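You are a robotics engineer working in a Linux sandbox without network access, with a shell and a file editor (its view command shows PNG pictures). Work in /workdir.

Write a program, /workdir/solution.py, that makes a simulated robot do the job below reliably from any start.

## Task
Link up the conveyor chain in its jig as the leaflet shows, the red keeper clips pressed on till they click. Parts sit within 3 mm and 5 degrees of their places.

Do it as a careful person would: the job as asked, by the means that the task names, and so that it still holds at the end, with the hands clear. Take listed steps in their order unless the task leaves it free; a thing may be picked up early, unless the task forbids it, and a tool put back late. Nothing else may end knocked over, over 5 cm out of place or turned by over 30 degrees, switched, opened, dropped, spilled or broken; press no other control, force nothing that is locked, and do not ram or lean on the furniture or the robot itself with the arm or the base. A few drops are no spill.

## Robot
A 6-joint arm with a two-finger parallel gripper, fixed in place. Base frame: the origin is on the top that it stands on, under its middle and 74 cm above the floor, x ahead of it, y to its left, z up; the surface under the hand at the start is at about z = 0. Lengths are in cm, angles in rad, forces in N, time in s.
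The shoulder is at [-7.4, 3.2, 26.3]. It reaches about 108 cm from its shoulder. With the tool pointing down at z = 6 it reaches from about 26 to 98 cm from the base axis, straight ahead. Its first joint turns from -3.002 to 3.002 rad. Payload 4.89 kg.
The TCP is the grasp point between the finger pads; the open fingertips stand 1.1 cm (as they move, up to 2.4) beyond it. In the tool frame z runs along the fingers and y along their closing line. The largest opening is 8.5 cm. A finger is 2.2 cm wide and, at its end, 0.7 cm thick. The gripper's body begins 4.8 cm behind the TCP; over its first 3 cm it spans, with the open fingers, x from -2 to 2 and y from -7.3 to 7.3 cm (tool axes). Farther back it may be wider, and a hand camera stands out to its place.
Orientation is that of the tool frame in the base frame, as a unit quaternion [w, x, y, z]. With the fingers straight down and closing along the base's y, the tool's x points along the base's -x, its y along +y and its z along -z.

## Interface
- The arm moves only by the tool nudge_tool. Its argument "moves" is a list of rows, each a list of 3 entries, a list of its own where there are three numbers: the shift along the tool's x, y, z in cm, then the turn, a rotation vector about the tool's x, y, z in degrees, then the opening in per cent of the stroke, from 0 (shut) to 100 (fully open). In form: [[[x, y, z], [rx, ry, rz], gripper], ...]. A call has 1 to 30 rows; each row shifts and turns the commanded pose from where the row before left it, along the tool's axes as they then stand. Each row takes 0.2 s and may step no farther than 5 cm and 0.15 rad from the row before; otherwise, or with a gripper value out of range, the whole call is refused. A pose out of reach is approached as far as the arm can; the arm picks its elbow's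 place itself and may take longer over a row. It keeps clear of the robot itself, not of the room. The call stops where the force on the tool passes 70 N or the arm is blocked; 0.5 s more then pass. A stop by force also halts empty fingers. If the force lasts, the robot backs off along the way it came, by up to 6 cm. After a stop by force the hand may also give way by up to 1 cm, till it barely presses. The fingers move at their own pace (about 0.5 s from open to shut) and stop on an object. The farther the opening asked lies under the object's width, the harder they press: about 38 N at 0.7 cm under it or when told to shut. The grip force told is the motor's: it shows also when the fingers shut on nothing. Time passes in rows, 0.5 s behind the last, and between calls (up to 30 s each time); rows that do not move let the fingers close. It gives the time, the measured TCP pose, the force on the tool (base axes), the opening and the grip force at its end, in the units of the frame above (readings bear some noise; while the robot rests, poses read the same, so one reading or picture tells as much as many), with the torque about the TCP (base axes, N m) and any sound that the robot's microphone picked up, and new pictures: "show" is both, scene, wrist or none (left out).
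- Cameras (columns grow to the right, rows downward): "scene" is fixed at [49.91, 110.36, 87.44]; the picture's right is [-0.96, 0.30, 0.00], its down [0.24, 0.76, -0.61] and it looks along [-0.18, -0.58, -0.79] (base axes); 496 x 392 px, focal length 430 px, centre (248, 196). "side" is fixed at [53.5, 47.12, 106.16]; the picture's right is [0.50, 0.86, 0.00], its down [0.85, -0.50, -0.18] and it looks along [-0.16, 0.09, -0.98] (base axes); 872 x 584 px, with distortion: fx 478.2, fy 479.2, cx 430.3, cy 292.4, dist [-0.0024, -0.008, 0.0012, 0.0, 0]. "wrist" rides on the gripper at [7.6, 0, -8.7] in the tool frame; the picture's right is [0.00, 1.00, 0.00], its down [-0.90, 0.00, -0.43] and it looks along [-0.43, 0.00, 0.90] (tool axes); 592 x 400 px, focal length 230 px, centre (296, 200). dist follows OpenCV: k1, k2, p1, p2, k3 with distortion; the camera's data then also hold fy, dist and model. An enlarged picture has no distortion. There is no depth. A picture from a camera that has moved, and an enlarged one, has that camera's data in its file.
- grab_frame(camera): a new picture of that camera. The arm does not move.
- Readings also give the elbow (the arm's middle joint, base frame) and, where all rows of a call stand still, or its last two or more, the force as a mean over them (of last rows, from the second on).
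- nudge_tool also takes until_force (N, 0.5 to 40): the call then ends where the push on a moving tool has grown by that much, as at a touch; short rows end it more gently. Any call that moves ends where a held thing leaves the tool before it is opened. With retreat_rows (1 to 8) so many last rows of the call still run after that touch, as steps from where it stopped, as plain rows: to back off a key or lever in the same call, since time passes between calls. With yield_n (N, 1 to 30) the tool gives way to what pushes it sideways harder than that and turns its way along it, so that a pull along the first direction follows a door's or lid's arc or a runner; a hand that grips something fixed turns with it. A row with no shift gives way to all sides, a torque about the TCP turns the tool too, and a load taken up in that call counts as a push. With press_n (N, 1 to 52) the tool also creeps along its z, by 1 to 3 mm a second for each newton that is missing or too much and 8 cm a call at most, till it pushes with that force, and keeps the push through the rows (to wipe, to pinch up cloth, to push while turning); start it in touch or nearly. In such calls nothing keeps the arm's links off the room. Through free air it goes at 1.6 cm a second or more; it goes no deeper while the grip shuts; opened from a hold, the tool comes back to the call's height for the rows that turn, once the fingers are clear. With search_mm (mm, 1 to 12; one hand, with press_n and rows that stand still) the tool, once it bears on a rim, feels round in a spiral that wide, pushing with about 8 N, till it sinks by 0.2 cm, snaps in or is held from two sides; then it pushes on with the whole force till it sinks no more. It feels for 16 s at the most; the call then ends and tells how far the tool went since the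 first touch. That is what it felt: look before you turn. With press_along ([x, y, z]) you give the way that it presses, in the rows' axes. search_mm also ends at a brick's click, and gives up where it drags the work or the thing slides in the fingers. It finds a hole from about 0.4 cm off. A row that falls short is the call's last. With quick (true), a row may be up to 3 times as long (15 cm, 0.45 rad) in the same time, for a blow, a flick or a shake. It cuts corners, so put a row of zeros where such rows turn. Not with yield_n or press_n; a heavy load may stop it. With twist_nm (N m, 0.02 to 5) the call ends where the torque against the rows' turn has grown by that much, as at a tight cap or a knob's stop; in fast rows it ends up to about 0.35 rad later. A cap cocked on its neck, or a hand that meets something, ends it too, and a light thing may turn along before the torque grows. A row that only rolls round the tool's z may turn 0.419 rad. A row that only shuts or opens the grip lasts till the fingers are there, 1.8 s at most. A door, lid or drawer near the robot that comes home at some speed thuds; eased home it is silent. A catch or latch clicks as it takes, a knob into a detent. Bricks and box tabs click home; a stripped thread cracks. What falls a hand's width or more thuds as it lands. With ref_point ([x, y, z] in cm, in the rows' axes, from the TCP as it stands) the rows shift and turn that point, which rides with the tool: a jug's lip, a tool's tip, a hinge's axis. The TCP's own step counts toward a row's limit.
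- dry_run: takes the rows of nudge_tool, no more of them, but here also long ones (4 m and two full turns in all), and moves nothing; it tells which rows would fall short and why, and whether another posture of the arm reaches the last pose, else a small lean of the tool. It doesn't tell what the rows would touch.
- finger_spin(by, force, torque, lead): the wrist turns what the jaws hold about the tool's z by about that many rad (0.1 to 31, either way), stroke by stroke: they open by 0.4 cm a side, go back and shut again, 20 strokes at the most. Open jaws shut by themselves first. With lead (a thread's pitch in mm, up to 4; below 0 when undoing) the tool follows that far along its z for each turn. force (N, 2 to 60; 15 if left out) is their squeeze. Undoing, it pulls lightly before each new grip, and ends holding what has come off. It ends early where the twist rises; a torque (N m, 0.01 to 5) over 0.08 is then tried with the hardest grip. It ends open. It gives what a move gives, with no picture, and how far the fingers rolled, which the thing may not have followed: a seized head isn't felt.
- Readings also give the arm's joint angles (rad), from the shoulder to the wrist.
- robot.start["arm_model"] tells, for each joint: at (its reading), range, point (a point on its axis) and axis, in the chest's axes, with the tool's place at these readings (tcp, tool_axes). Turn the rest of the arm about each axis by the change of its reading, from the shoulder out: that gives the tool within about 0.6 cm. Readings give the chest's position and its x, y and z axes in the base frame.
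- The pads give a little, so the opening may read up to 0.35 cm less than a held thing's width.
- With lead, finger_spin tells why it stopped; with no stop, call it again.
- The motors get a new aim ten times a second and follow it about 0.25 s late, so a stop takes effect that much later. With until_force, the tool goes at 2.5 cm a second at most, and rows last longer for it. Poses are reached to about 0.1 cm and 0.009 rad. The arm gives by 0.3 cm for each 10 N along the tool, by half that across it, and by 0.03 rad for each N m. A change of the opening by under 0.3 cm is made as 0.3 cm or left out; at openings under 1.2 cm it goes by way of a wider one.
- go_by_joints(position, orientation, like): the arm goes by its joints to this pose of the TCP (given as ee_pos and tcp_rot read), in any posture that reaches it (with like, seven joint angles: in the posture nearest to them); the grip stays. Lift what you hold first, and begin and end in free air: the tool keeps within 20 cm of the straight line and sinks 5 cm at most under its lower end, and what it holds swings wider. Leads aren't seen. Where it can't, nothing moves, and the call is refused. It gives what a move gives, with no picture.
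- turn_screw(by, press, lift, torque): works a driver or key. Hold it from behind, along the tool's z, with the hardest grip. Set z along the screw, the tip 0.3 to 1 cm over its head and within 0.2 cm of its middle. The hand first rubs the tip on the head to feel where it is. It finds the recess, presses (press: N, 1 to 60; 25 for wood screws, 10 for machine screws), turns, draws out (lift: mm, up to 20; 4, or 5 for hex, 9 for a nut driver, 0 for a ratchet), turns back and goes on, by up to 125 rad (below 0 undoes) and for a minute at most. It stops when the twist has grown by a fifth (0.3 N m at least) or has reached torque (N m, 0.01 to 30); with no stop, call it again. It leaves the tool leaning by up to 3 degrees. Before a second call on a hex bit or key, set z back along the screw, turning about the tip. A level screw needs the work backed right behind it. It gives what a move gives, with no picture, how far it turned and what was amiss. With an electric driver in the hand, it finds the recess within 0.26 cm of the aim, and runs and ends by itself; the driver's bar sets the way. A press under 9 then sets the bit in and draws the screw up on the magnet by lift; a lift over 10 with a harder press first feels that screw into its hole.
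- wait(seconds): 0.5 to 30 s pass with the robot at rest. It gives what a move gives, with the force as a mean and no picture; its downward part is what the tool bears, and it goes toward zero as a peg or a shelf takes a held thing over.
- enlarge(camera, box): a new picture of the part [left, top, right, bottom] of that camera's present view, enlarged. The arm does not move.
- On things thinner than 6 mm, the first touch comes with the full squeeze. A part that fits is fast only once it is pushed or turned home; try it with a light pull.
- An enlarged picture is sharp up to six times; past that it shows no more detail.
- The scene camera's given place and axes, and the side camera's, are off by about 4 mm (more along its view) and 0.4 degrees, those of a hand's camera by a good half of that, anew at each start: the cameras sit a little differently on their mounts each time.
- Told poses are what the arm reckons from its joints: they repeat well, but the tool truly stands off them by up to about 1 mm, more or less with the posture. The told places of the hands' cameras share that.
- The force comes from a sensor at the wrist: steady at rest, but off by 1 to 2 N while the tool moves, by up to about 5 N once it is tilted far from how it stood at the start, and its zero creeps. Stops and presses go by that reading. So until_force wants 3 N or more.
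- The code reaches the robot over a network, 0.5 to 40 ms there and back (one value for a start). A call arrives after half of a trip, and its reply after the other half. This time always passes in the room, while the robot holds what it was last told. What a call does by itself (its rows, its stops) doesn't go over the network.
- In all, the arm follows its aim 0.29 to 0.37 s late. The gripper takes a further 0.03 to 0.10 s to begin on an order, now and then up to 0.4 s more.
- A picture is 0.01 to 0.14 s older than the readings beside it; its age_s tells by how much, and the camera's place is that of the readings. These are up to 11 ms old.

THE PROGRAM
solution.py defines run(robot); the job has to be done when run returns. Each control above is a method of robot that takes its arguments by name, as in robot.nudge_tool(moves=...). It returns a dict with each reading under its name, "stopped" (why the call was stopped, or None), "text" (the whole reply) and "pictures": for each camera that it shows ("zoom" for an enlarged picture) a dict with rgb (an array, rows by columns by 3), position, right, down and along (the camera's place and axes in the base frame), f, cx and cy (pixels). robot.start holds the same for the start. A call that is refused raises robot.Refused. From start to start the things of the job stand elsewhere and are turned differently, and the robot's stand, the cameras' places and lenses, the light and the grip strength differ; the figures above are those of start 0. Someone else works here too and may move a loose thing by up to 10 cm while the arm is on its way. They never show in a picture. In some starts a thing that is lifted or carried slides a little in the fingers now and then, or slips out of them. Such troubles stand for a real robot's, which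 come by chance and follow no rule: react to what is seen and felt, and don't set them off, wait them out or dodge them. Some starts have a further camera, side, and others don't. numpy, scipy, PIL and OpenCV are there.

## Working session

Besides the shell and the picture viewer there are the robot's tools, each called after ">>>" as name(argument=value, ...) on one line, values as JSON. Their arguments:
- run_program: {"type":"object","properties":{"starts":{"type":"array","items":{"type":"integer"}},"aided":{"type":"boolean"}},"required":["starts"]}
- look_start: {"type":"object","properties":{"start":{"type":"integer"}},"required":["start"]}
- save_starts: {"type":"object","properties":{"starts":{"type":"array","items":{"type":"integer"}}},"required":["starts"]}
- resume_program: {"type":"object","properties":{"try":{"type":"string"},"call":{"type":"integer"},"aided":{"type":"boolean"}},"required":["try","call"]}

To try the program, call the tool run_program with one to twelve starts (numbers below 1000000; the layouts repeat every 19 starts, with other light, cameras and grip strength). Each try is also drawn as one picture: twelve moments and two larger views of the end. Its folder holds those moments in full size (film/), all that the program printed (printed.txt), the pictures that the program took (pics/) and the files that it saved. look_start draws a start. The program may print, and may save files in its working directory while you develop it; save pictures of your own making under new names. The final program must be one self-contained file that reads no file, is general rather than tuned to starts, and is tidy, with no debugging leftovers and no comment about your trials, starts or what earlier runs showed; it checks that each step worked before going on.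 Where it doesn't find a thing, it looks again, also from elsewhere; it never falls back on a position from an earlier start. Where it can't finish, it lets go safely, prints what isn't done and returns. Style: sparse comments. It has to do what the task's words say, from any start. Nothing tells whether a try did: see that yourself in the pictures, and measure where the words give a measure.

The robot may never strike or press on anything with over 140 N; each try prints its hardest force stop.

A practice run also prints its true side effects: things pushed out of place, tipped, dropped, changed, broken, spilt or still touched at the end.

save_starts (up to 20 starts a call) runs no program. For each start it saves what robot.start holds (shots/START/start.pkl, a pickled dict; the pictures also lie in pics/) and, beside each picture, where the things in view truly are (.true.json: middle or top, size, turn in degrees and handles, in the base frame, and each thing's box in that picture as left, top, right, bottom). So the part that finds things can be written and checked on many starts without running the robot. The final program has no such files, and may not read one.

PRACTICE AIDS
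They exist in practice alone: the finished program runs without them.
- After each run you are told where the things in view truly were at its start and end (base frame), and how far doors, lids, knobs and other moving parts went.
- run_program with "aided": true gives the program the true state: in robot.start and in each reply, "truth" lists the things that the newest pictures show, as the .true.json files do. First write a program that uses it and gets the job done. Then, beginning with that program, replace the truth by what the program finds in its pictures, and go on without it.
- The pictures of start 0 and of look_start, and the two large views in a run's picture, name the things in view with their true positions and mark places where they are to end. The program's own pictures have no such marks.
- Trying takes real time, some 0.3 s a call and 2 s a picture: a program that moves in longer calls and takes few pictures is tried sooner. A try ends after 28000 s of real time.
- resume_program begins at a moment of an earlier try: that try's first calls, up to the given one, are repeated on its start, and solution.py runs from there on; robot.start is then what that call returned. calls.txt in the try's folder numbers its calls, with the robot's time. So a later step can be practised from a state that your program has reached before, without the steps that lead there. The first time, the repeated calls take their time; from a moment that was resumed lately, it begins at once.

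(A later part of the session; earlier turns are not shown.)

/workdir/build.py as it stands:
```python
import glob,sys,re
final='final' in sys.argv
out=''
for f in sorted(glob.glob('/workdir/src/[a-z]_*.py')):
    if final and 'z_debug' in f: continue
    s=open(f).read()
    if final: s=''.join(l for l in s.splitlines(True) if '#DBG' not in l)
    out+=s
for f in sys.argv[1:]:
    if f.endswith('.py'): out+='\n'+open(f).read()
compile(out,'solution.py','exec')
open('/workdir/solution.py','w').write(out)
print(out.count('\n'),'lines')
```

>>> run_program(starts=[200,203,206,209,212,215,218,221])

```text
start 200: the program ran to its end; ended at 1161 s after 635 calls; force stops 0; side effects: none; picture: runs/046_start200/film.png
truly, at the start (base frame, cm): wide pin link middle [2.3, 38.2, 2.1], turned -78.0 degrees; wide side plate middle [2.1, 61.3, 1.4], turned 40.0 degrees; narrow pin link middle [14.7, 39.0, 2.1], turned 92.0 degrees; narrow side plate middle [10.3, 68.0, 1.4], turned 54.0 degrees; wide pin link middle [-7.2, 43.7, 2.1], turned 72.0 degrees; wide side plate middle [17.6, 75.5, 1.4], turned 40.0 degrees; black roller link middle [47.8, 61.9, 1.2], turned 91.0 degrees; black roller link middle [53.4, 73.8, 1.2], turned 83.0 degrees; black roller link middle [40.2, 70.9, 1.2], turned -116.0 degrees; black roller link middle [35.2, 81.5, 1.2], turned -101.0 degrees; yellow vee carrier middle [-10.1, 52.8, 1.2], turned 62.0 degrees; yellow vee carrier middle [29.9, 91.1, 1.2], turned -59.0 degrees; red keeper clip middle [23.2, 51.7, 0.5], turned -20.0 degrees; red keeper clip middle [29.9, 47.5, 0.5], turned 76.0 degrees; red keeper clip middle [6.0, 70.9, 0.5], turned 48.0 degrees
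truly, at the end (base frame, cm): wide pin link middle [11.4, 52.0, 2.9], turned 45.0 degrees; wide side plate middle [11.4, 52.0, 3.8], turned 45.0 degrees; narrow pin link middle [19.4, 58.4, 2.9], turned -135.0 degrees; narrow side plate middle [19.4, 58.3, 3.8], turned 46.0 degrees; wide pin link middle [25.8, 66.4, 2.9], turned 45.0 degrees; wide side plate middle [25.7, 66.3, 3.8], turned 45.0 degrees; black roller link middle [8.7, 47.6, 2.4], turned 45.0 degrees; black roller link middle [30.2, 69.1, 2.4], turned 45.0 degrees; black roller link middle [15.8, 54.8, 2.4], turned -135.0 degrees; black roller link middle [23.0, 61.9, 2.4], turned -136.0 degrees; yellow vee carrier middle [9.6, 53.8, 2.4], turned 45.0 degrees; yellow vee carrier middle [24.0, 68.1, 2.4], turned 45.0 degrees; red keeper clip middle [19.4, 58.4, 4.5], turned -135.0 degrees; red keeper clip middle [12.3, 51.2, 4.5], turned 45.0 degrees; red keeper clip middle [26.6, 65.5, 4.5], turned 45.0 degrees; leaflet middle [-4.2, 80.7, 13.3], turned 46.0 degrees
wide pin link: stopped in row 10: the held thing left the tool
wide pin link: stopped in row 6: the held thing left the tool
wide side plate: injected drop
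wide side plate: stopped in row 3: the held thing left the tool
wide side plate: stopped in row 5: the held thing left the tool
wide side plate: injected drop
wide side plate: stopped in row 5: the held thing left the tool
keeper clip: stopped in row 6: the held thing left the tool
keeper clip: the grip missed
The chain is linked up and its three clips are on.

start 203: the program ran to its end; ended at 910 s after 517 calls; force stops 0; side effects: none; picture: runs/046_start203/film.png
truly, at the start (base frame, cm): wide pin link middle [45.7, -44.6, 2.1], turned 22.0 degrees; wide side plate middle [44.2, -3.7, 1.4], turned -2.0 degrees; narrow pin link middle [35.2, 10.4, 2.1], turned -30.0 degrees; narrow side plate middle [55.1, -4.3, 1.4], turned 4.0 degrees; wide pin link middle [34.2, -5.0, 2.1], turned -130.0 degrees; wide side plate middle [65.5, -4.0, 1.4], turned 0.0 degrees; black roller link middle [80.9, -34.0, 1.2], turned -123.0 degrees; black roller link middle [72.6, 1.6, 1.2], turned 2.0 degrees; black roller link middle [84.5, -17.6, 1.2], turned 131.0 degrees; black roller link middle [78.2, -8.3, 1.2], turned 0.0 degrees; yellow vee carrier middle [23.2, -4.7, 1.2], turned 102.0 degrees; yellow vee carrier middle [89.0, -4.0, 1.2], turned 94.0 degrees; red keeper clip middle [66.3, -24.3, 0.5], turned 8.0 degrees; red keeper clip middle [43.7, -28.4, 0.5], turned -164.0 degrees; red keeper clip middle [59.6, -39.0, 0.5], turned 110.0 degrees
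truly, at the end (base frame, cm): wide pin link middle [44.8, -16.3, 2.9], turned 0.0 degrees; wide side plate middle [44.8, -16.3, 3.8], turned 0.0 degrees; narrow pin link middle [55.0, -17.5, 2.9], turned 180.0 degrees; narrow side plate middle [55.0, -17.6, 3.8], turned 0.0 degrees; wide pin link middle [65.2, -16.3, 2.9], turned 0.0 degrees; wide side plate middle [65.1, -16.2, 3.8], turned 0.0 degrees; black roller link middle [49.9, -17.5, 2.4], turned 180.0 degrees; black roller link middle [39.8, -17.5, 2.4], turned 0.0 degrees; black roller link middle [70.2, -17.5, 2.4], turned 180.0 degrees; black roller link middle [60.1, -17.5, 2.4], turned 1.0 degrees; yellow vee carrier middle [65.2, -13.8, 2.4], turned 0.0 degrees; yellow vee carrier middle [44.8, -13.8, 2.4], turned 0.0 degrees; red keeper clip middle [55.0, -17.5, 4.5], turned 0.0 degrees; red keeper clip middle [44.8, -17.5, 4.5], turned -180.0 degrees; red keeper clip middle [65.2, -17.5, 4.5], turned 180.0 degrees; leaflet middle [64.8, 15.6, 13.3], turned 1.0 degrees
narrow side plate: injected drop
wide side plate: injected drop
wide side plate: injected drop
The chain is linked up and its three clips are on.

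start 206: the program ran to its end; ended at 1088 s after 568 calls; force stops 0; side effects: none; picture: runs/046_start206/film.png
truly, at the start (base frame, cm): wide pin link middle [82.5, -25.8, 2.1], turned -127.0 degrees; wide side plate middle [65.1, -40.7, 1.4], turned -176.0 degrees; narrow pin link middle [69.7, -16.8, 2.1], turned 142.0 degrees; narrow side plate middle [55.0, -39.8, 1.4], turned 180.0 degrees; wide pin link middle [82.2, -37.4, 2.1], turned -172.0 degrees; wide side plate middle [44.3, -41.7, 1.4], turned 175.0 degrees; black roller link middle [18.0, -41.3, 1.2], turned 93.0 degrees; black roller link middle [44.4, -17.9, 1.2], turned -144.0 degrees; black roller link middle [29.0, -21.9, 1.2], turned 105.0 degrees; black roller link middle [32.3, -40.4, 1.2], turned -158.0 degrees; yellow vee carrier middle [76.0, -52.2, 1.2], turned -76.0 degrees; yellow vee carrier middle [24.4, -32.2, 1.2], turned 40.0 degrees; red keeper clip middle [59.9, -13.7, 0.5], turned -3.0 degrees; red keeper clip middle [28.4, -10.1, 0.5], turned -27.0 degrees; red keeper clip middle [74.4, -8.5, 0.5], turned 36.0 degrees; leaflet middle [48.3, -60.8, 13.3], turned 179.0 degrees
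truly, at the end (base frame, cm): wide pin link middle [44.8, -28.7, 2.9], turned -179.0 degrees; wide side plate middle [65.1, -28.7, 3.8], turned -180.0 degrees; narrow pin link middle [55.0, -27.5, 2.9], turned 0.0 degrees; narrow side plate middle [55.0, -27.5, 3.8], turned 180.0 degrees; wide pin link middle [65.2, -28.7, 2.9], turned -180.0 degrees; wide side plate middle [44.8, -28.7, 3.8], turned -180.0 degrees; black roller link middle [39.7, -27.5, 2.4], turned 180.0 degrees; black roller link middle [60.1, -27.5, 2.4], turned 0.0 degrees; black roller link middle [49.9, -27.5, 2.4], turned 180.0 degrees; black roller link middle [70.2, -27.5, 2.4], turned 180.0 degrees; yellow vee carrier middle [65.2, -31.2, 2.4], turned -179.0 degrees; yellow vee carrier middle [44.9, -31.2, 2.4], turned -179.0 degrees; red keeper clip middle [55.0, -27.5, 4.5], turned 180.0 degrees; red keeper clip middle [44.8, -27.5, 4.5], turned 1.0 degrees; red keeper clip middle [65.2, -27.5, 4.5], turned 1.0 degrees; leaflet middle [48.3, -60.8, 13.3], turned 179.0 degrees
roller link: stopped in row 10: the held thing left the tool
roller link: stopped in row 10: the held thing left the tool
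narrow side plate: injected drop
narrow side plate: stopped in row 6: the held thing left the tool
wide side plate: injected drop
The chain is linked up and its three clips are on.

start 209: the program ran to its end; ended at 907 s after 488 calls; force stops 0; side effects: none; picture: runs/046_start209/film.png
truly, at the start (base frame, cm): wide pin link middle [40.3, 24.8, 2.1], turned 160.0 degrees; wide side plate middle [9.3, 44.2, 1.4], turned 96.0 degrees; narrow pin link middle [30.6, 37.2, 2.1], turned 59.0 degrees; narrow side plate middle [10.2, 55.0, 1.4], turned 90.0 degrees; wide pin link middle [5.9, 24.4, 2.1], turned -95.0 degrees; wide side plate middle [9.0, 65.5, 1.4], turned 90.0 degrees; black roller link middle [32.7, 85.9, 1.2], turned -165.0 degrees; black roller link middle [39.4, 62.5, 1.2], turned 39.0 degrees; black roller link middle [41.1, 71.9, 1.2], turned 173.0 degrees; black roller link middle [6.5, 75.8, 1.2], turned -158.0 degrees; yellow vee carrier middle [16.3, 29.4, 1.2], turned -134.0 degrees; yellow vee carrier middle [31.8, 75.7, 1.2], turned -75.0 degrees; red keeper clip middle [32.4, 52.6, 0.5], turned 24.0 degrees; red keeper clip middle [38.3, 35.3, 0.5], turned 83.0 degrees; red keeper clip middle [20.5, 82.3, 0.5], turned 45.0 degrees; leaflet middle [-11.0, 54.6, 13.3], turned 89.0 degrees
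truly, at the end (base frame, cm): wide pin link middle [21.3, 44.9, 2.9], turned 90.0 degrees; wide side plate middle [21.4, 65.2, 3.8], turned 90.0 degrees; narrow pin link middle [22.5, 55.0, 2.9], turned -90.0 degrees; narrow side plate middle [22.5, 55.0, 3.8], turned 90.0 degrees; wide pin link middle [21.3, 65.2, 2.9], turned 90.0 degrees; wide side plate middle [21.3, 44.8, 3.8], turned 90.0 degrees; black roller link middle [22.5, 70.3, 2.4], turned -89.0 degrees; black roller link middle [22.5, 49.9, 2.4], turned 89.0 degrees; black roller link middle [22.5, 60.1, 2.4], turned 90.0 degrees; black roller link middle [22.5, 39.8, 2.4], turned -90.0 degrees; yellow vee carrier middle [18.7, 44.8, 2.4], turned 90.0 degrees; yellow vee carrier middle [18.9, 65.2, 2.4], turned 90.0 degrees; red keeper clip middle [22.5, 55.0, 4.5], turned 90.0 degrees; red keeper clip middle [22.5, 44.9, 4.5], turned 90.0 degrees; red keeper clip middle [22.6, 65.2, 4.5], turned 90.0 degrees; leaflet middle [-11.0, 54.6, 13.3], turned 89.0 degrees
narrow pin link: stopped in row 8: the held thing left the tool
narrow side plate: injected drop
wide side plate: injected drop
The chain is linked up and its three clips are on.

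start 212: the program ran to its end; ended at 878 s after 509 calls; force stops 0; side effects: none; picture: runs/046_start212/film.png
truly, at the start (base frame, cm): wide pin link middle [34.7, 3.9, 2.1], turned 145.0 degrees; wide side plate middle [34.3, 28.7, 1.4], turned 45.0 degrees; narrow pin link middle [21.2, 24.4, 2.1], turned 57.0 degrees; narrow side plate middle [41.8, 35.5, 1.4], turned 49.0 degrees; wide pin link middle [27.4, 17.4, 2.1], turned 159.0 degrees; wide side plate middle [49.1, 43.5, 1.4], turned 45.0 degrees; black roller link middle [81.6, 46.6, 1.2], turned 20.0 degrees; black roller link middle [73.4, 28.1, 1.2], turned 18.0 degrees; black roller link middle [65.2, 58.5, 1.2], turned -168.0 degrees; black roller link middle [74.1, 40.2, 1.2], turned 159.0 degrees; yellow vee carrier middle [47.9, 2.0, 1.2], turned -62.0 degrees; yellow vee carrier middle [59.1, 49.5, 1.2], turned 36.0 degrees; red keeper clip middle [55.9, 13.9, 0.5], turned 124.0 degrees; red keeper clip middle [71.7, 50.1, 0.5], turned -143.0 degrees; red keeper clip middle [87.2, 38.5, 0.5], turned -143.0 degrees; leaflet middle [29.1, 51.1, 13.3], turned 45.0 degrees
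truly, at the end (base frame, cm): wide pin link middle [43.3, 20.2, 2.9], turned 45.0 degrees; wide side plate middle [43.3, 20.2, 3.8], turned 45.0 degrees; narrow pin link middle [51.3, 26.5, 2.9], turned 45.0 degrees; narrow side plate middle [51.3, 26.5, 3.8], turned 45.0 degrees; wide pin link middle [57.6, 34.6, 2.9], turned 45.0 degrees; wide side plate middle [57.6, 34.5, 3.8], turned 45.0 degrees; black roller link middle [62.0, 37.3, 2.4], turned 45.0 degrees; black roller link middle [47.7, 22.9, 2.4], turned 45.0 degrees; black roller link middle [40.5, 15.7, 2.4], turned -135.0 degrees; black roller link middle [54.8, 30.1, 2.4], turned -135.0 degrees; yellow vee carrier middle [41.5, 21.9, 2.4], turned 45.0 degrees; yellow vee carrier middle [55.9, 36.3, 2.4], turned 45.0 degrees; red keeper clip middle [51.3, 26.5, 4.5], turned -135.0 degrees; red keeper clip middle [44.1, 19.3, 4.5], turned -135.0 degrees; red keeper clip middle [58.4, 33.7, 4.5], turned -135.0 degrees; leaflet middle [29.1, 51.1, 13.3], turned 45.0 degrees
wide side plate: injected drop
wide side plate: injected drop
The chain is linked up and its three clips are on.

start 215: the program ran to its end; ended at 925 s after 536 calls; force stops 0; side effects: none; picture: runs/046_start215/film.png
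truly, at the start (base frame, cm): wide pin link middle [32.3, -30.9, 2.1], turned -92.0 degrees; wide side plate middle [44.5, 1.0, 1.4], turned 0.0 degrees; narrow pin link middle [38.1, -23.5, 2.1], turned -96.0 degrees; narrow side plate middle [53.5, 1.6, 1.4], turned 2.0 degrees; wide pin link middle [28.3, -7.8, 2.1], turned -119.0 degrees; wide side plate middle [65.5, 1.0, 1.4], turned 0.0 degrees; black roller link middle [80.0, -31.6, 1.2], turned -115.0 degrees; black roller link middle [77.4, -21.3, 1.2], turned -11.0 degrees; black roller link middle [88.4, -16.3, 1.2], turned 4.0 degrees; black roller link middle [86.3, -1.4, 1.2], turned -63.0 degrees; yellow vee carrier middle [32.4, 4.0, 1.2], turned -156.0 degrees; yellow vee carrier middle [85.2, 10.5, 1.2], turned 36.0 degrees; red keeper clip middle [65.3, -34.1, 0.5], turned 83.0 degrees; red keeper clip middle [74.5, 0.5, 0.5], turned 121.0 degrees; red keeper clip middle [47.3, -25.8, 0.5], turned 162.0 degrees; leaflet middle [51.4, 21.1, 13.3], turned 0.0 degrees
truly, at the end (base frame, cm): wide pin link middle [44.8, -11.3, 2.9], turned 0.0 degrees; wide side plate middle [44.8, -11.3, 3.8], turned 0.0 degrees; narrow pin link middle [55.0, -12.5, 2.9], turned 180.0 degrees; narrow side plate middle [55.1, -12.5, 3.8], turned 0.0 degrees; wide pin link middle [65.2, -11.3, 2.9], turned 0.0 degrees; wide side plate middle [65.2, -11.3, 3.8], turned 0.0 degrees; black roller link middle [49.9, -12.5, 2.4], turned 180.0 degrees; black roller link middle [60.1, -12.5, 2.4], turned 0.0 degrees; black roller link middle [39.7, -12.5, 2.4], turned 0.0 degrees; black roller link middle [70.3, -12.5, 2.4], turned -180.0 degrees; yellow vee carrier middle [65.2, -8.9, 2.4], turned 0.0 degrees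; yellow vee carrier middle [44.8, -8.9, 2.4], turned 0.0 degrees; red keeper clip middle [44.9, -12.5, 4.5], turned -180.0 degrees; red keeper clip middle [65.2, -12.5, 4.5], turned 180.0 degrees; red keeper clip middle [55.0, -12.5, 4.5], turned 180.0 degrees; leaflet middle [51.4, 21.1, 13.3], turned 0.0 degrees
narrow side plate: injected drop
wide side plate: injected drop
wide side plate: injected drop
The chain is linked up and its three clips are on.

start 218: the program ran to its end; ended at 842 s after 482 calls; force stops 0; side effects: none; picture: runs/046_start218/film.png
truly, at the start (base frame, cm): wide pin link middle [52.6, 3.2, 2.1], turned -61.0 degrees; wide side plate middle [60.5, -2.5, 1.4], turned -45.0 degrees; narrow pin link middle [40.6, -28.3, 2.1], turned -118.0 degrees; narrow side plate middle [66.4, -9.2, 1.4], turned -45.0 degrees; wide pin link middle [40.1, 4.1, 2.1], turned -119.0 degrees; wide side plate middle [73.9, -16.6, 1.4], turned -43.0 degrees; black roller link middle [48.7, -34.0, 1.2], turned -169.0 degrees; black roller link middle [68.3, -41.7, 1.2], turned 145.0 degrees; black roller link middle [81.8, -52.2, 1.2], turned -100.0 degrees; black roller link middle [86.4, -39.7, 1.2], turned -112.0 degrees; yellow vee carrier middle [48.8, 16.7, 1.2], turned -78.0 degrees; yellow vee carrier middle [93.1, -29.0, 1.2], turned -68.0 degrees; red keeper clip middle [47.8, -22.1, 0.5], turned 37.0 degrees; red keeper clip middle [31.6, -10.3, 0.5], turned -171.0 degrees; red keeper clip middle [82.2, -33.6, 0.5], turned -130.0 degrees
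truly, at the end (base frame, cm): wide pin link middle [52.0, -11.4, 2.9], turned -45.0 degrees; wide side plate middle [66.3, -25.8, 3.8], turned -45.0 degrees; narrow pin link middle [58.3, -19.4, 2.9], turned -45.0 degrees; narrow side plate middle [58.4, -19.4, 3.8], turned 135.0 degrees; wide pin link middle [66.3, -25.8, 2.9], turned -45.0 degrees; wide side plate middle [52.0, -11.4, 3.8], turned -45.0 degrees; black roller link middle [54.8, -15.9, 2.4], turned -45.0 degrees; black roller link middle [61.9, -23.0, 2.4], turned 134.0 degrees; black roller link middle [69.1, -30.2, 2.4], turned -44.0 degrees; black roller link middle [47.5, -8.7, 2.4], turned -45.0 degrees; yellow vee carrier middle [53.7, -9.6, 2.4], turned -43.0 degrees; yellow vee carrier middle [68.1, -24.1, 2.4], turned -45.0 degrees; red keeper clip middle [58.3, -19.4, 4.5], turned 135.0 degrees; red keeper clip middle [65.5, -26.7, 4.5], turned 135.0 degrees; red keeper clip middle [51.2, -12.3, 4.5], turned -45.0 degrees; leaflet middle [78.0, 1.9, 13.3], turned -45.0 degrees
wide side plate: injected drop
wide side plate: injected drop
The chain is linked up and its three clips are on.

start 221: the program ran to its end; ended at 1068 s after 595 calls; force stops 0; side effects: none; picture: runs/046_start221/film.png
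truly, at the start (base frame, cm): wide pin link middle [38.9, -23.4, 2.1], turned -160.0 degrees; wide side plate middle [44.5, 1.0, 1.4], turned 0.0 degrees; narrow pin link middle [33.5, -36.2, 2.1], turned 176.0 degrees; narrow side plate middle [54.8, 0.1, 1.4], turned 2.0 degrees; wide pin link middle [27.3, -0.6, 2.1], turned 68.0 degrees; wide side plate middle [65.5, 1.0, 1.4], turned 0.0 degrees; black roller link middle [82.7, -8.0, 1.2], turned -30.0 degrees; black roller link middle [59.6, -28.7, 1.2], turned -67.0 degrees; black roller link middle [89.0, -28.6, 1.2], turned -105.0 degrees; black roller link middle [69.0, -42.1, 1.2], turned -135.0 degrees; yellow vee carrier middle [35.0, 4.5, 1.2], turned 0.0 degrees; yellow vee carrier middle [79.7, -28.2, 1.2], turned -94.0 degrees; red keeper clip middle [58.6, -19.3, 0.5], turned 65.0 degrees; red keeper clip middle [48.2, -23.2, 0.5], turned 54.0 degrees; red keeper clip middle [68.6, -29.2, 0.5], turned -28.0 degrees; leaflet middle [51.3, 18.6, 13.3], turned -1.0 degrees
truly, at the end (base frame, cm): wide pin link middle [44.9, -11.3, 2.9], turned 0.0 degrees; wide side plate middle [44.8, -11.3, 3.8], turned 0.0 degrees; narrow pin link middle [55.0, -12.5, 2.9], turned 180.0 degrees; narrow side plate middle [55.0, -12.5, 3.8], turned 0.0 degrees; wide pin link middle [65.2, -11.3, 2.9], turned 0.0 degrees; wide side plate middle [65.2, -11.3, 3.8], turned 0.0 degrees; black roller link middle [60.1, -12.6, 2.4], turned 0.0 degrees; black roller link middle [49.9, -12.5, 2.4], turned 1.0 degrees; black roller link middle [70.3, -12.6, 2.4], turned -180.0 degrees; black roller link middle [39.7, -12.5, 2.4], turned 180.0 degrees; yellow vee carrier middle [65.2, -8.9, 2.4], turned 0.0 degrees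; yellow vee carrier middle [44.9, -8.9, 2.4], turned 0.0 degrees; red keeper clip middle [55.0, -12.5, 4.5], turned 0.0 degrees; red keeper clip middle [44.8, -12.5, 4.5], turned 0.0 degrees; red keeper clip middle [65.2, -12.6, 4.5], turned 0.0 degrees; leaflet middle [51.3, 18.6, 13.3], turned -1.0 degrees
narrow side plate: injected drop
narrow side plate: stopped in row 7: the held thing left the tool
wide side plate: injected drop
wide side plate: stopped in row 12: the held thing left the tool
wide side plate: injected drop
wide side plate: stopped in row 5: the held thing left the tool
The chain is linked up and its three clips are on.
```

```bash
cd /workdir && rm -rf old/src_e && cp -r src old/src_e && python build.py final && sed -n 1,208p solution.py
```

```text
1930 lines
"""Links up the carrier chain in its jig, in the leaflet's order.

Lengths are in cm, angles in rad, forces in N. A pose is a 4 x 4 matrix.
The frames of the jig and of every part have x along the chain, y toward the
carriers and z up, with the origin on the chain's line, on the underside.
"""
from collections import Counter, namedtuple
from copy import copy
from functools import lru_cache
from itertools import chain, islice, product

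import cv2
import numpy as np
from scipy import ndimage, sparse
from scipy.spatial import ConvexHull
from scipy.spatial.transform import Rotation

PITCH = 5.08
HALF = PITCH / 2
STUD = (1.2, 2.7)
JIG_TOP = 1.2
POCKET_FLOOR = 0.8
UP = np.array([0.0, 0.0, 1.0])


# ---------------------------------------------------------------- poses

def pose(x=0.0, y=0.0, z=0.0, yaw=0.0):
    T = np.eye(4)
    T[:2, :2] = [[np.cos(yaw), -np.sin(yaw)], [np.sin(yaw), np.cos(yaw)]]
    T[:3, 3] = x, y, z
    return T


def turned(rotvec, shift=(0, 0, 0)):
    T = np.eye(4)
    T[:3, :3] = Rotation.from_rotvec(rotvec).as_matrix()
    T[:3, 3] = shift
    return T


def turning(a, b):
    """The shortest turn from one direction to another."""
    return turned(Rotation.align_vectors([b], [a])[0].as_rotvec())


def inv(T):
    return np.linalg.inv(T)


def apply(T, points):
    return np.asarray(points, float) @ T[:3, :3].T + T[:3, 3]


def rotvec_of(T):
    return Rotation.from_matrix(T[:3, :3]).as_rotvec()


def yaw_of(T):
    return np.arctan2(T[1, 0] - T[0, 1], T[0, 0] + T[1, 1])


def tilt_of(T):
    return np.arccos(np.clip(T[2, 2], -1, 1))


def wrap(angle, period=2 * np.pi):
    return (angle + period / 2) % period - period / 2


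def norm(v):
    return np.linalg.norm(v, axis=-1)


def raised(T, dz):
    return pose(z=dz) @ T


# ---------------------------------------------------------------- shapes

def hull_of(circles, n=48):
    a = (np.arange(n) + 0.5) * 2 * np.pi / n
    unit = np.stack([np.cos(a), np.sin(a)], 1) / np.cos(np.pi / n) ** 0.5
    points = np.vstack([unit * r + (x, y) for x, y, r in circles])
    return points[ConvexHull(points).vertices]


def box(x0, x1, y0, y1):
    return np.array([(x0, y0), (x1, y0), (x1, y1), (x0, y1)], float)


def prism(polygon, z0, z1):
    """A convex solid as the rows (normal, offset) of its faces."""
    polygon = np.asarray(polygon, float)
    polygon = polygon[::2] if len(polygon) > 30 else polygon
    side = ConvexHull(polygon).equations
    return np.vstack([np.insert(side, 2, 0.0, 1), [0, 0, 1, -z1], [0, 0, -1, z0]])


def hidden(points, eye, solids, skin=0.03):
    """Which points have a solid between them and the eye."""
    out = np.zeros(len(points), bool)
    for faces in solids:
        height = faces[:, :3] @ points.T + faces[:, 3:] + skin
        above = (faces[:, :3] @ eye + faces[:, 3] + skin)[:, None]
        some = np.flatnonzero(~out & (height[above[:, 0] > 0] <= 0).all(0))
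        height = height[:, some]
        t = height / (height - above + 1e-12)
        out[some] = np.where(height > 0, t, 0).max(0) < np.where(above > 0, t, 1).min(0)
    return out


def gaps(points, solids):
    """A lower bound on each point's distance from the solids."""
    out = np.full(points.shape[:-1], np.inf)
    for faces in solids:
        out = np.minimum(out, (points @ faces[:, :3].T + faces[:, 3]).max(-1))
    return out


def moved(solids, T):
    return [faces @ inv(T) for faces in solids]


class Shape:
    """The edges of a thing, and the solids that may hide them."""

    def __init__(self, step=0.12):
        self.step = step
        self.points, self.tangents, self.probes = np.zeros((3, 0, 3))
        self.solids, self.rounds, self.boxes = [], [], []
        self.corners = np.zeros((0, 3))

    def edge(self, path, closed=True, seen_at=None):
        path = np.asarray(path, float)
        if closed:
            path = np.vstack([path, path[:1]])
        run = np.r_[0, np.cumsum(norm(np.diff(path, axis=0)))]
        n = max(2, int(round(run[-1] / self.step)))
        s = (np.arange(n) + 0.5) * run[-1] / n
        i = np.searchsorted(run, s) - 1
        tangents = (path[i + 1] - path[i]) / (run[i + 1] - run[i])[:, None]
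        points = path[i] + tangents * (s - run[i])[:, None]
        probes = points.copy()
        if seen_at is not None:
            probes[:, 2] = seen_at
        self.points = np.vstack([self.points, points])
        self.tangents = np.vstack([self.tangents, tangents])
        self.probes = np.vstack([self.probes, probes])

    def loop(self, polygon, z, seen_at=None):
        self.edge(np.c_[polygon, np.full(len(polygon), z)], seen_at=seen_at)

    def solid(self, polygon, z0, z1):
        self.solids.append(prism(polygon, z0, z1))
        self.boxes.append([(*polygon.min(0), z0), (*polygon.max(0), z1)])
        for z in z0, z1:
            self.corners = np.vstack([self.corners, np.c_[polygon, np.full(len(polygon), z)]])

    def slab(self, polygon, z0, z1):
        self.solid(polygon, z0, z1)
        self.loop(polygon, z0)
        self.loop(polygon, z1)

    def hole(self, x, y, bore, mouth, height):
        for z, inward in (height, -0.12), (0.0, 0.12):
            self.loop(hull_of([(x, y, mouth)]), z)
            self.loop(hull_of([(x, y, bore)]), z + inward, seen_at=z)

    def cylinder(self, x, y, r, z0, z1):
        self.solid(hull_of([(x, y, r)], 24), z0, z1)
        self.rounds.append((x, y, r, z0, z1))

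    def pin(self, x, y, r, z0, z1, chamfer):
        self.cylinder(x, y, r, z0, z1 - chamfer)
        self.loop(hull_of([(x, y, r)]), z1 - chamfer)
        self.loop(hull_of([(x, y, r - chamfer)]), z1)

    def add(self, other, T):
        self.points = np.vstack([self.points, apply(T, other.points)])
        self.probes = np.vstack([self.probes, apply(T, other.probes)])
        self.tangents = np.vstack([self.tangents, other.tangents @ T[:3, :3].T])
        self.corners = np.vstack([self.corners, apply(T, other.corners)])
        self.solids += moved(other.solids, T)
        for x, y, r, z0, z1 in other.rounds:
            self.rounds.append((*apply(T, (x, y, 0))[:2], r, z0 + T[2, 3], z1 + T[2, 3]))

    @property
    def middle(self):
        return (self.corners.min(0) + self.corners.max(0)) / 2

    def view(self, eye, blockers=()):
        """Edge points and their tangents as seen from the eye, all in the shape's frame."""
        points, tangents, probes = [self.points], [self.tangents], [self.probes]
        for x, y, r, z0, z1 in self.rounds:
            d = eye[:2] - (x, y)
            if norm(d) > 2 * r:
                zs = np.arange(z0 + self.step, z1 - self.step / 2, self.step)
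                for side in -1, 1:
                    a = np.arctan2(d[1], d[0]) + side * np.arccos(r / norm(d))
                    line = np.c_[np.tile((x + r * np.cos(a), y + r * np.sin(a)), (len(zs), 1)), zs]
                    points.append(line)
                    probes.append(line)
                    tangents.append(np.tile(UP, (len(zs), 1)))
        points, tangents, probes = map(np.vstack, (points, tangents, probes))
        seen = ~hidden(probes, eye, list(self.solids) + list(blockers))
        return points[seen], tangents[seen]
```

```bash
cd /workdir && grep -v '#DBG' src/c_pic.py; grep -v '#DBG' src/d_find.py
```

```text
# ---------------------------------------------------------------- pictures

class Picture:
    def __init__(self, data, correction=None, blockers=()):
        self.rgb = np.asarray(data["rgb"], np.float32)
        self.told = np.eye(4)
        u, _, vt = np.linalg.svd(np.array([data["right"], data["down"], data["along"]], float).T)
        self.told[:3, :3] = u @ vt
        self.told[:3, 3] = data["position"]
        self.T = self.told if correction is None else self.told @ correction
        self.f = np.array([data["f"], data.get("fy") or data["f"]], float)
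        self.centre = np.array([data["cx"], data["cy"]], float) - 0.5
        self.dist = np.array(data["dist"], float) if data.get("dist") is not None else None
        self.size = np.array(self.rgb.shape[1::-1])
        self.blockers = list(blockers)
        self.fields = {}
        self.wanted = 1.0

    @property
    def eye(self):
        return self.T[:3, 3]

    def within(self, frame):
        """The same picture, placed in another frame."""
        other = copy(self)
        other.T, other.blockers = inv(frame) @ self.T, moved(self.blockers, inv(frame))
        return other

    def pixels(self, local):
        q = local[..., :2] / np.maximum(local[..., 2:], 1e-3)
        if self.dist is not None:
            r2 = np.minimum((q * q).sum(-1, keepdims=True), 2.0)
            q = q * (1 + self.dist[0] * r2 + self.dist[1] * r2 ** 2)
        return q * self.f + self.centre

    def project(self, points):
        return self.pixels(apply(inv(self.T), points))

    def inside(self, uv, margin=2):
        return ((uv >= margin) & (uv <= self.size - 1 - margin)).all(-1)

    def scale(self, point):
        """Pixels to the cm at a point."""
        return self.f[0] / max(apply(inv(self.T), point)[2], 1.0)

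    def behind(self, solids):
        """The same picture, with more things that hide what lies behind them."""
        other = copy(self)
        other.blockers = self.blockers + solids
        return other

    def tensor(self, sigma):
        """Colour gradient products (xx, xy, yy), in units of the grain."""
        sigma = round(float(np.clip(sigma, 0.7, 8)), 1)
        if sigma not in self.fields:
            smooth = cv2.GaussianBlur(np.log(self.rgb + 25), (0, 0), sigma)
            gx = cv2.Sobel(smooth, cv2.CV_32F, 1, 0, scale=0.125)
            gy = cv2.Sobel(smooth, cv2.CV_32F, 0, 1, scale=0.125)
            J = np.dstack([(gx * gx).sum(2), (gx * gy).sum(2), (gy * gy).sum(2)])
            grain = np.percentile((J[..., 0] + J[..., 2])[::3, ::3], 40)
            self.fields[sigma] = self.wanted * J / (grain + (0.008 / sigma) ** 2)
        return self.fields[sigma]

    def edges_of(self, shape, T):
        back = inv(T)
        points, tangents = shape.view(apply(back, self.eye), moved(self.blockers, back))
        uv = self.project(apply(T, points))
        along = self.project(apply(T, points + 0.01 * tangents)) - uv
        normals = along[:, ::-1] * (1, -1) / (norm(along)[:, None] + 1e-12)
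        keep = self.inside(uv) & (norm(along) > 0.003 * self.scale(T[:3, 3]))
        return points[keep], uv[keep], normals[keep]


def sample(image, uv):
    flat = np.asarray(uv, np.float32).reshape(-1, 2)
    flat = np.vstack([flat, np.zeros((-len(flat) % 512 or 512, 2), np.float32)])
    out = cv2.remap(image, flat.reshape(-1, 512, 2), None, cv2.INTER_LINEAR,
                    borderMode=cv2.BORDER_CONSTANT)
    n = np.size(uv) // 2
    return out.reshape((-1,) + image.shape[2:])[:n].reshape(np.shape(uv)[:-1] + image.shape[2:])


def crossings(picture, uv, normals, reach, sigma):
    """Edges that cross the normals: their offsets and how clear they are (0 to 1)."""
    steps = np.arange(-np.ceil(reach) - 1, np.ceil(reach) + 1.5, 0.5)
    J = sample(picture.tensor(sigma), uv[:, None] + steps[:, None] * normals[:, None])
    nx, ny = normals[:, :1], normals[:, 1:]
    power = J[..., 0] * nx * nx + 2 * J[..., 1] * nx * ny + J[..., 2] * ny * ny
    clear = np.clip(power / (J[..., 0] + J[..., 2] + 1e-6), 0, 1) ** 4 * power / (power + 6)
    g = ndimage.gaussian_filter1d(np.sqrt(np.maximum(power, 0)), 1.0, axis=1)
    a, b, c = g[:, :-2], g[:, 1:-1], g[:, 2:]
    peak = (b > a) & (b >= c)
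    offset = steps[1:-1] + 0.25 * np.where(peak, (a - c) / np.minimum(a - 2 * b + c, -1e-9), 0)
    return offset, clear[:, 1:-1] * peak


def match(offset, clear, width):
    """For each normal the likeliest offset of its edge, and a weight."""
    w = clear * np.exp(-0.5 * (offset / width) ** 2)
    total = w.sum(1)
    return (w * offset).sum(1) / (total + 1e-9), total / (total + 0.2)


def stepped(T, step):
    """T shifted by step[:3] and turned about its origin by step[3:], in base axes."""
    out = turned(step[3:]) @ T
    out[:3, 3] = T[:3, 3] + step[:3]
    return out


def support(picture, shape, T):
    """The share of the shape's visible edges that the picture shows, and their length."""
    _, uv, normals = picture.edges_of(shape, T)
    if len(uv) < 8:
        return 0.0, 0.0
    width = max(0.8, 0.025 * picture.scale(T[:3, 3]))
    offset, clear = crossings(picture, uv, normals, 2.5 * width, fine_sigma(picture, T))
    share = (clear * np.exp(-0.5 * (offset / width) ** 2)).max(1).mean()
    return float(share), len(uv) * shape.step


def fine_sigma(picture, T):
    return np.clip(0.025 * picture.scale(T[:3, 3]), 0.8, 1.5)


def refine(pictures, shape, T, freedom, slack=0.2, camera_freedom=(0,) * 6):
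    """Fits the pose to the edges. freedom: how far each of its six values may stray.

    With camera_freedom, the camera's place on its mount is fitted too, in the pictures themselves.
    """
    freedom = np.r_[freedom, camera_freedom].astype(float)
    free = np.flatnonzero(freedom)
    strayed = np.zeros(12)
    for reach in np.r_[np.geomspace(slack, 0.02, 9), 0.02, 0.02]:
        H = np.diag(1 / freedom[free] ** 2)
        g = -H @ strayed[free]
        for picture in pictures:
            points, uv, normals = picture.edges_of(shape, T)
            if len(uv) < 8:
                continue
            width = max(0.7, reach * picture.scale(apply(T, points.mean(0))))
            offset, weight = match(
                *crossings(picture, uv, normals, 2.5 * width, fine_sigma(picture, T)), width)
            nudged = [inv(picture.T @ turned(d[9:], d[6:9])) @ stepped(T, d[:6])
                      for d in 1e-3 * np.eye(12)[free]]
            A = np.stack([((picture.pixels(apply(N, points)) - uv) * normals).sum(1) for N in nudged], 1) * 1e3
            weight = weight / (3 * width) ** 2
            H += A.T @ (A * weight[:, None])
            g += A.T @ (weight * offset)
        step = np.zeros(12)
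        step[free] = np.linalg.solve(H, g)
        strayed += step
        T = stepped(T, step[:6])
        for picture in pictures:
            picture.T = picture.T @ turned(step[9:], step[6:9])
    return T


def direction_field(picture, sigma):
    J = picture.tensor(max(0.8, 0.6 * sigma))
    total = J[..., 0] + J[..., 2] + 8
    field = np.dstack([(J[..., 0] - J[..., 2]) / total, 2 * J[..., 1] / total])
    return cv2.GaussianBlur(field, (0, 0), max(0.5, 0.5 * sigma))


def scan(picture, shape, poses, shifts, spacing):
    """Edge agreement for each pose (rows) under each shift (columns)."""
    field = direction_field(picture, 0.5 * spacing * picture.scale(poses[0][:3, 3]))
    scores = np.zeros((len(poses), len(shifts)))
    local_shifts = (shifts @ picture.T[:3, :3]).astype(np.float32)
    for i, T in enumerate(poses):
        points, _, normals = picture.edges_of(shape, T)
        if len(points) < 8:
            continue
        some = slice(None, None, max(1, len(points) // 110))
        local = apply(inv(picture.T) @ T, points[some]).astype(np.float32)
        nx, ny = normals[some].T
        got = sample(field, picture.pixels(local + local_shifts[:, None]))
        scores[i] = (got[..., 0] @ (nx * nx - ny * ny) + got[..., 1] @ (2 * nx * ny)) / len(nx)
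    return scores


def disc(radius, spacing):
    line = np.arange(-round(radius / spacing), round(radius / spacing) + 1) * spacing
    grid = np.stack(np.meshgrid(line, line, [0.0]), -1).reshape(-1, 3)
    return grid[norm(grid) <= radius + spacing / 2]


def locate(picture, shape, T, radius, swing, freedom, spacing=0.16, tries=3):
    """The best fit within a radius and a yaw swing of T, and its support."""
    yaws = np.linspace(-swing, swing, 2 * int(np.ceil(swing * 3 / spacing / 1.3)) + 1)
    pivot = pose(*apply(T, shape.middle))
    poses = [pivot @ pose(yaw=a) @ inv(pivot) @ T for a in yaws]
    shifts = disc(radius, spacing)
    scores = scan(picture, shape, poses, shifts, spacing)
    best = (T, 0.0)
    for _ in range(tries):
        i, j = np.unravel_index(scores.argmax(), scores.shape)
        if scores[i, j] <= 0:
            break
        fit = refine([picture], shape, pose(*shifts[j]) @ poses[i], freedom, 0.6 * spacing)
        best = max(best, (fit, support(picture, shape, fit)[0]), key=lambda b: b[1])
        near = np.outer(abs(yaws - yaws[i]) < spacing, norm(shifts - shifts[j]) < 1.5 * spacing)
        scores[near] = 0
    return best


# ---------------------------------------------------------------- finding things

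BROWN = (0.15, -0.24, 4.5)


def chroma(rgb):
    """Log ratios red/green and blue/green, and log brightness."""
    log = np.log(np.asarray(rgb, np.float32) + 6)
    return np.stack([log[..., 0] - log[..., 1], log[..., 2] - log[..., 1], log.mean(-1)], -1)


def balance(rgb):
    """Gains that give the top, the warmest large surface in a wide picture, its usual brown."""
    logs = chroma(cv2.GaussianBlur(rgb, (0, 0), 2)).reshape(-1, 3)
    logs = logs[logs[:, 2] > np.percentile(logs[:, 2], 90) - 1.2]
    warm = logs[:, 0] - logs[:, 1]
    red, blue, _ = BROWN - np.median(logs[warm > np.percentile(warm, 90) - 0.12], 0)
    return np.exp([red, 0, blue], dtype=np.float32)


def plan_view(picture, frame, xs, ys, z):
    """The picture laid on a level plane, and where it covers that plane."""
    grid = np.stack(np.meshgrid(xs, ys, [z]), -1)[:, :, 0]
    uv = picture.project(apply(frame, grid))
    return sample(picture.rgb, uv), picture.inside(uv)


def guess_jig(pictures):
    """Rough poses of the jig, best first: a grey bar on the brown top, beside the blue rack."""
    cell = 0.7
    xs, ys = np.arange(-70, 125, cell), np.arange(-125, 125, cell)
    maps = np.zeros((len(ys), len(xs), 3), np.float32)
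    for picture in pictures:
        rgb, seen = plan_view(picture, np.eye(4), xs, ys, 1.0)
        red, blue, _ = np.moveaxis(chroma(rgb * balance(picture.rgb)), -1, 0)
        warm = red - blue
        maps += np.dstack([abs(warm) < 0.25, (warm < -0.5) & (blue > 0.15), warm > 0.3]) * seen[..., None]
    u = np.stack(np.meshgrid(*[np.arange(-45, 46) * cell] * 2), -1)
    found = []
    for yaw in np.radians(np.arange(0, 360, 5)):
        x, y = np.moveaxis(u @ pose(yaw=yaw)[:2, :2], -1, 0)
        jig = (abs(x) < 20) & (abs(y - 1.8) < 4.6)
        rack = (abs(x) < 15) & (abs(y - 13.75) < 3.2)
        around = (abs(x) < 24) & (y > -7) & (y < 10) & ~((abs(x) < 21) & (abs(y - 1.8) < 5.4))
        grey, blue, brown = (np.maximum(cv2.filter2D(maps[..., i], -1, m / m.sum()), 0)
                             for i, m in enumerate((jig, rack, around)))
        score = grey * brown * np.sqrt(blue)
        row, column = np.unravel_index(score.argmax(), score.shape)
        found.append((score[row, column], pose(xs[column], ys[row], 0, yaw)))
    found.sort(key=lambda f: -f[0])
    guesses = []
    for score, T in found:
        if score > 0.04 and all(norm(T[:2, 3] - G[:2, 3]) > 8 or abs(wrap(yaw_of(T) - yaw_of(G))) > 0.5
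                                for G in guesses):
            guesses.append(T)
    return guesses[:3]


def best_fit(pictures, shape, T, radius, swing, spacing):
    """The level pose near T from the picture that shows most of the shape."""
    fits = [locate(p, shape, T, radius, swing, [2, 2, 0, 0, 0, 0.1], spacing)[0] for p in pictures]
    return max(zip(pictures, fits), key=lambda f: evidence(f[0], shape, f[1]))[1]


def leaflet_in(pictures, jig):
    """The leaflet's pose: it stands behind the rack."""
    return best_fit(pictures, LEAFLET, jig @ pose(2, 22), 12, 0.2, 0.7)


def evidence(picture, shape, T):
    share, length = support(picture, shape, T)
    return (share - 0.3) * length


def colours(rgb):
    """Which cells have which colour, judged against the brown of the top."""
    logs = chroma(rgb)
    red, blue, light = np.moveaxis(logs, -1, 0)
    top = (red - blue > 0.2) & (red > 0.02) & (red < 0.4) & (blue > -0.6) & (light > 3.8)
    logs = logs - (np.median(logs[top], 0) if top.mean() > 0.02 else BROWN)
    red, blue, shade = np.moveaxis(logs, -1, 0)
    grey = (red - blue < -0.22) & (red - blue > -0.62) & (light > 2)
    return {"red": (red > 0.22) & (blue > -0.2), "yellow": (blue < -0.27) & (red < 0.2),
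            "grey": grey, "steel": grey & (shade > -0.3), "black": grey & (shade < 0.05),
            "brown": (abs(red) < 0.1) & (abs(blue) < 0.12)}


def coloured(picture, colour):
    if "colours" not in picture.fields:
        picture.fields["colours"] = colours(cv2.GaussianBlur(picture.rgb, (0, 0), 1))
    return picture.fields["colours"][colour]


def wrong_colour(picture, part):
    """Whether the part's top is in plain view, and not of its colour."""
    points = apply(part.T, [(x, *part.kind.face) for x in (-0.7, 0, 0.7)])
    uv = picture.project(points)
    if not picture.inside(uv).all() or hidden(points, picture.eye, picture.blockers, -0.3).any():
        return False
    column, row = uv.round().astype(int).T
    return not coloured(picture, part.kind.colour)[row, column].any()


def patches(picture, frame, covers, reach):
    """Patches of a part's colour on the top, as (colour, points). covers: what is known to be there."""
    cell = 0.25
    x, y, _ = apply(inv(frame), picture.eye)
    xs, ys = np.arange(x - reach, x + reach, cell), np.arange(y - reach, y + reach, cell)
    rgb, seen = plan_view(picture, frame, xs, ys, 0.8)
    masks = colours(cv2.GaussianBlur(rgb, (0, 0), 0.6))
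    found = []
    for colour in "red", "yellow", "grey":
        rows, columns = np.nonzero(masks[colour] & seen)
        points = apply(frame, np.c_[xs[columns], ys[rows], np.full(len(rows), 0.8)])
        mask = np.zeros(seen.shape, np.uint8)
        mask[rows, columns] = ~hidden(points, picture.eye, picture.blockers + covers[colour], -0.2)
        mask = cv2.morphologyEx(mask, cv2.MORPH_CLOSE, np.ones((2, 2)))
        labels, _ = ndimage.label(cv2.morphologyEx(mask, cv2.MORPH_OPEN, np.ones((3, 3))))
        for label in np.flatnonzero(np.bincount(labels.ravel())[1:] * cell ** 2 > 3.5) + 1:
            patch = labels == label
            around = cv2.dilate(patch.astype(np.uint8), np.ones((11, 11))).astype(bool) & ~patch
            rows, columns = np.nonzero(patch)
            if (len(rows) * cell ** 2 < 110 and np.hypot(np.ptp(rows), np.ptp(columns)) * cell < 26
                    and (colour != "grey" or masks["brown"][around].mean() > 0.2)):
                found.append((colour, apply(frame, np.c_[xs[columns], ys[rows], np.full(len(rows), 0.8)])))
    return found


def identify(picture, kinds, plane, radius):
    """The part that fits best on a plane around its origin, or None, and the evidence for it."""
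    best, most = None, 0.0
    scale = picture.scale(plane[:3, 3])
    on_plane = picture.within(plane)
    for kind in kinds:
        T, share = locate(on_plane, kind.shape, pose(*-kind.shape.middle[:2]), radius,
                          np.pi / 2 if kind.symmetric else np.pi, [1, 1, 0, 0, 0, 0.3],
                          np.clip(1.5 / scale, 0.2, 0.35), tries=2)
        # From straight above, a pin looks like a hole.
        weight = evidence(on_plane, kind.shape, T) * (0.68 if kind in PLATES and plane[2, 3] < 0.6 else 1)
        part = Part(kind, plane @ T, scale * share_in_view(on_plane, kind.shape, T) ** 3)
        if weight > most and not wrong_colour(picture, part):
            best, most = part if share > 0.39 and weight > 4.5 else None, weight
    return best, most


def share_in_view(picture, shape, T):
    points = apply(T, shape.points[::5])
    return (picture.inside(picture.project(points)) & ~hidden(points, picture.eye, picture.blockers)).mean()


def locate_held(picture, shape, G):
    """The part's pose between the pads, from a picture placed in the hand's frame."""
    tips = np.array([0, 0, G[2, 3] + 1])
    poses = [raised(pose(*tips) @ turned([0, a, 0]) @ pose(*-tips) @ G, dz)
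             for a in np.arange(-0.36, 0.37, 0.06) for dz in np.arange(-1.2, 0.5, 0.2)]
    shifts = np.outer(np.arange(-1.2, 1.25, 0.1), (1, 0, 0))
    scores = scan(picture, shape, poses, shifts, 0.16)
    best = refine([picture], shape, G, [0.5, 0.1, 0.2, 0.01, 0.05, 0.04], 0.2)
    most = support(picture, shape, best)[0] + 0.03
    for i in np.argsort(-scores.max(1))[:3]:
        slid = refine([picture], shape, pose(*shifts[scores[i].argmax()]) @ poses[i],
                      [0.5, 0.1, 0.5, 0.01, 0.1, 0.04], 0.12)
        share = support(picture, shape, slid)[0]
        if share > most:
            best, most = slid, share
    return best
```

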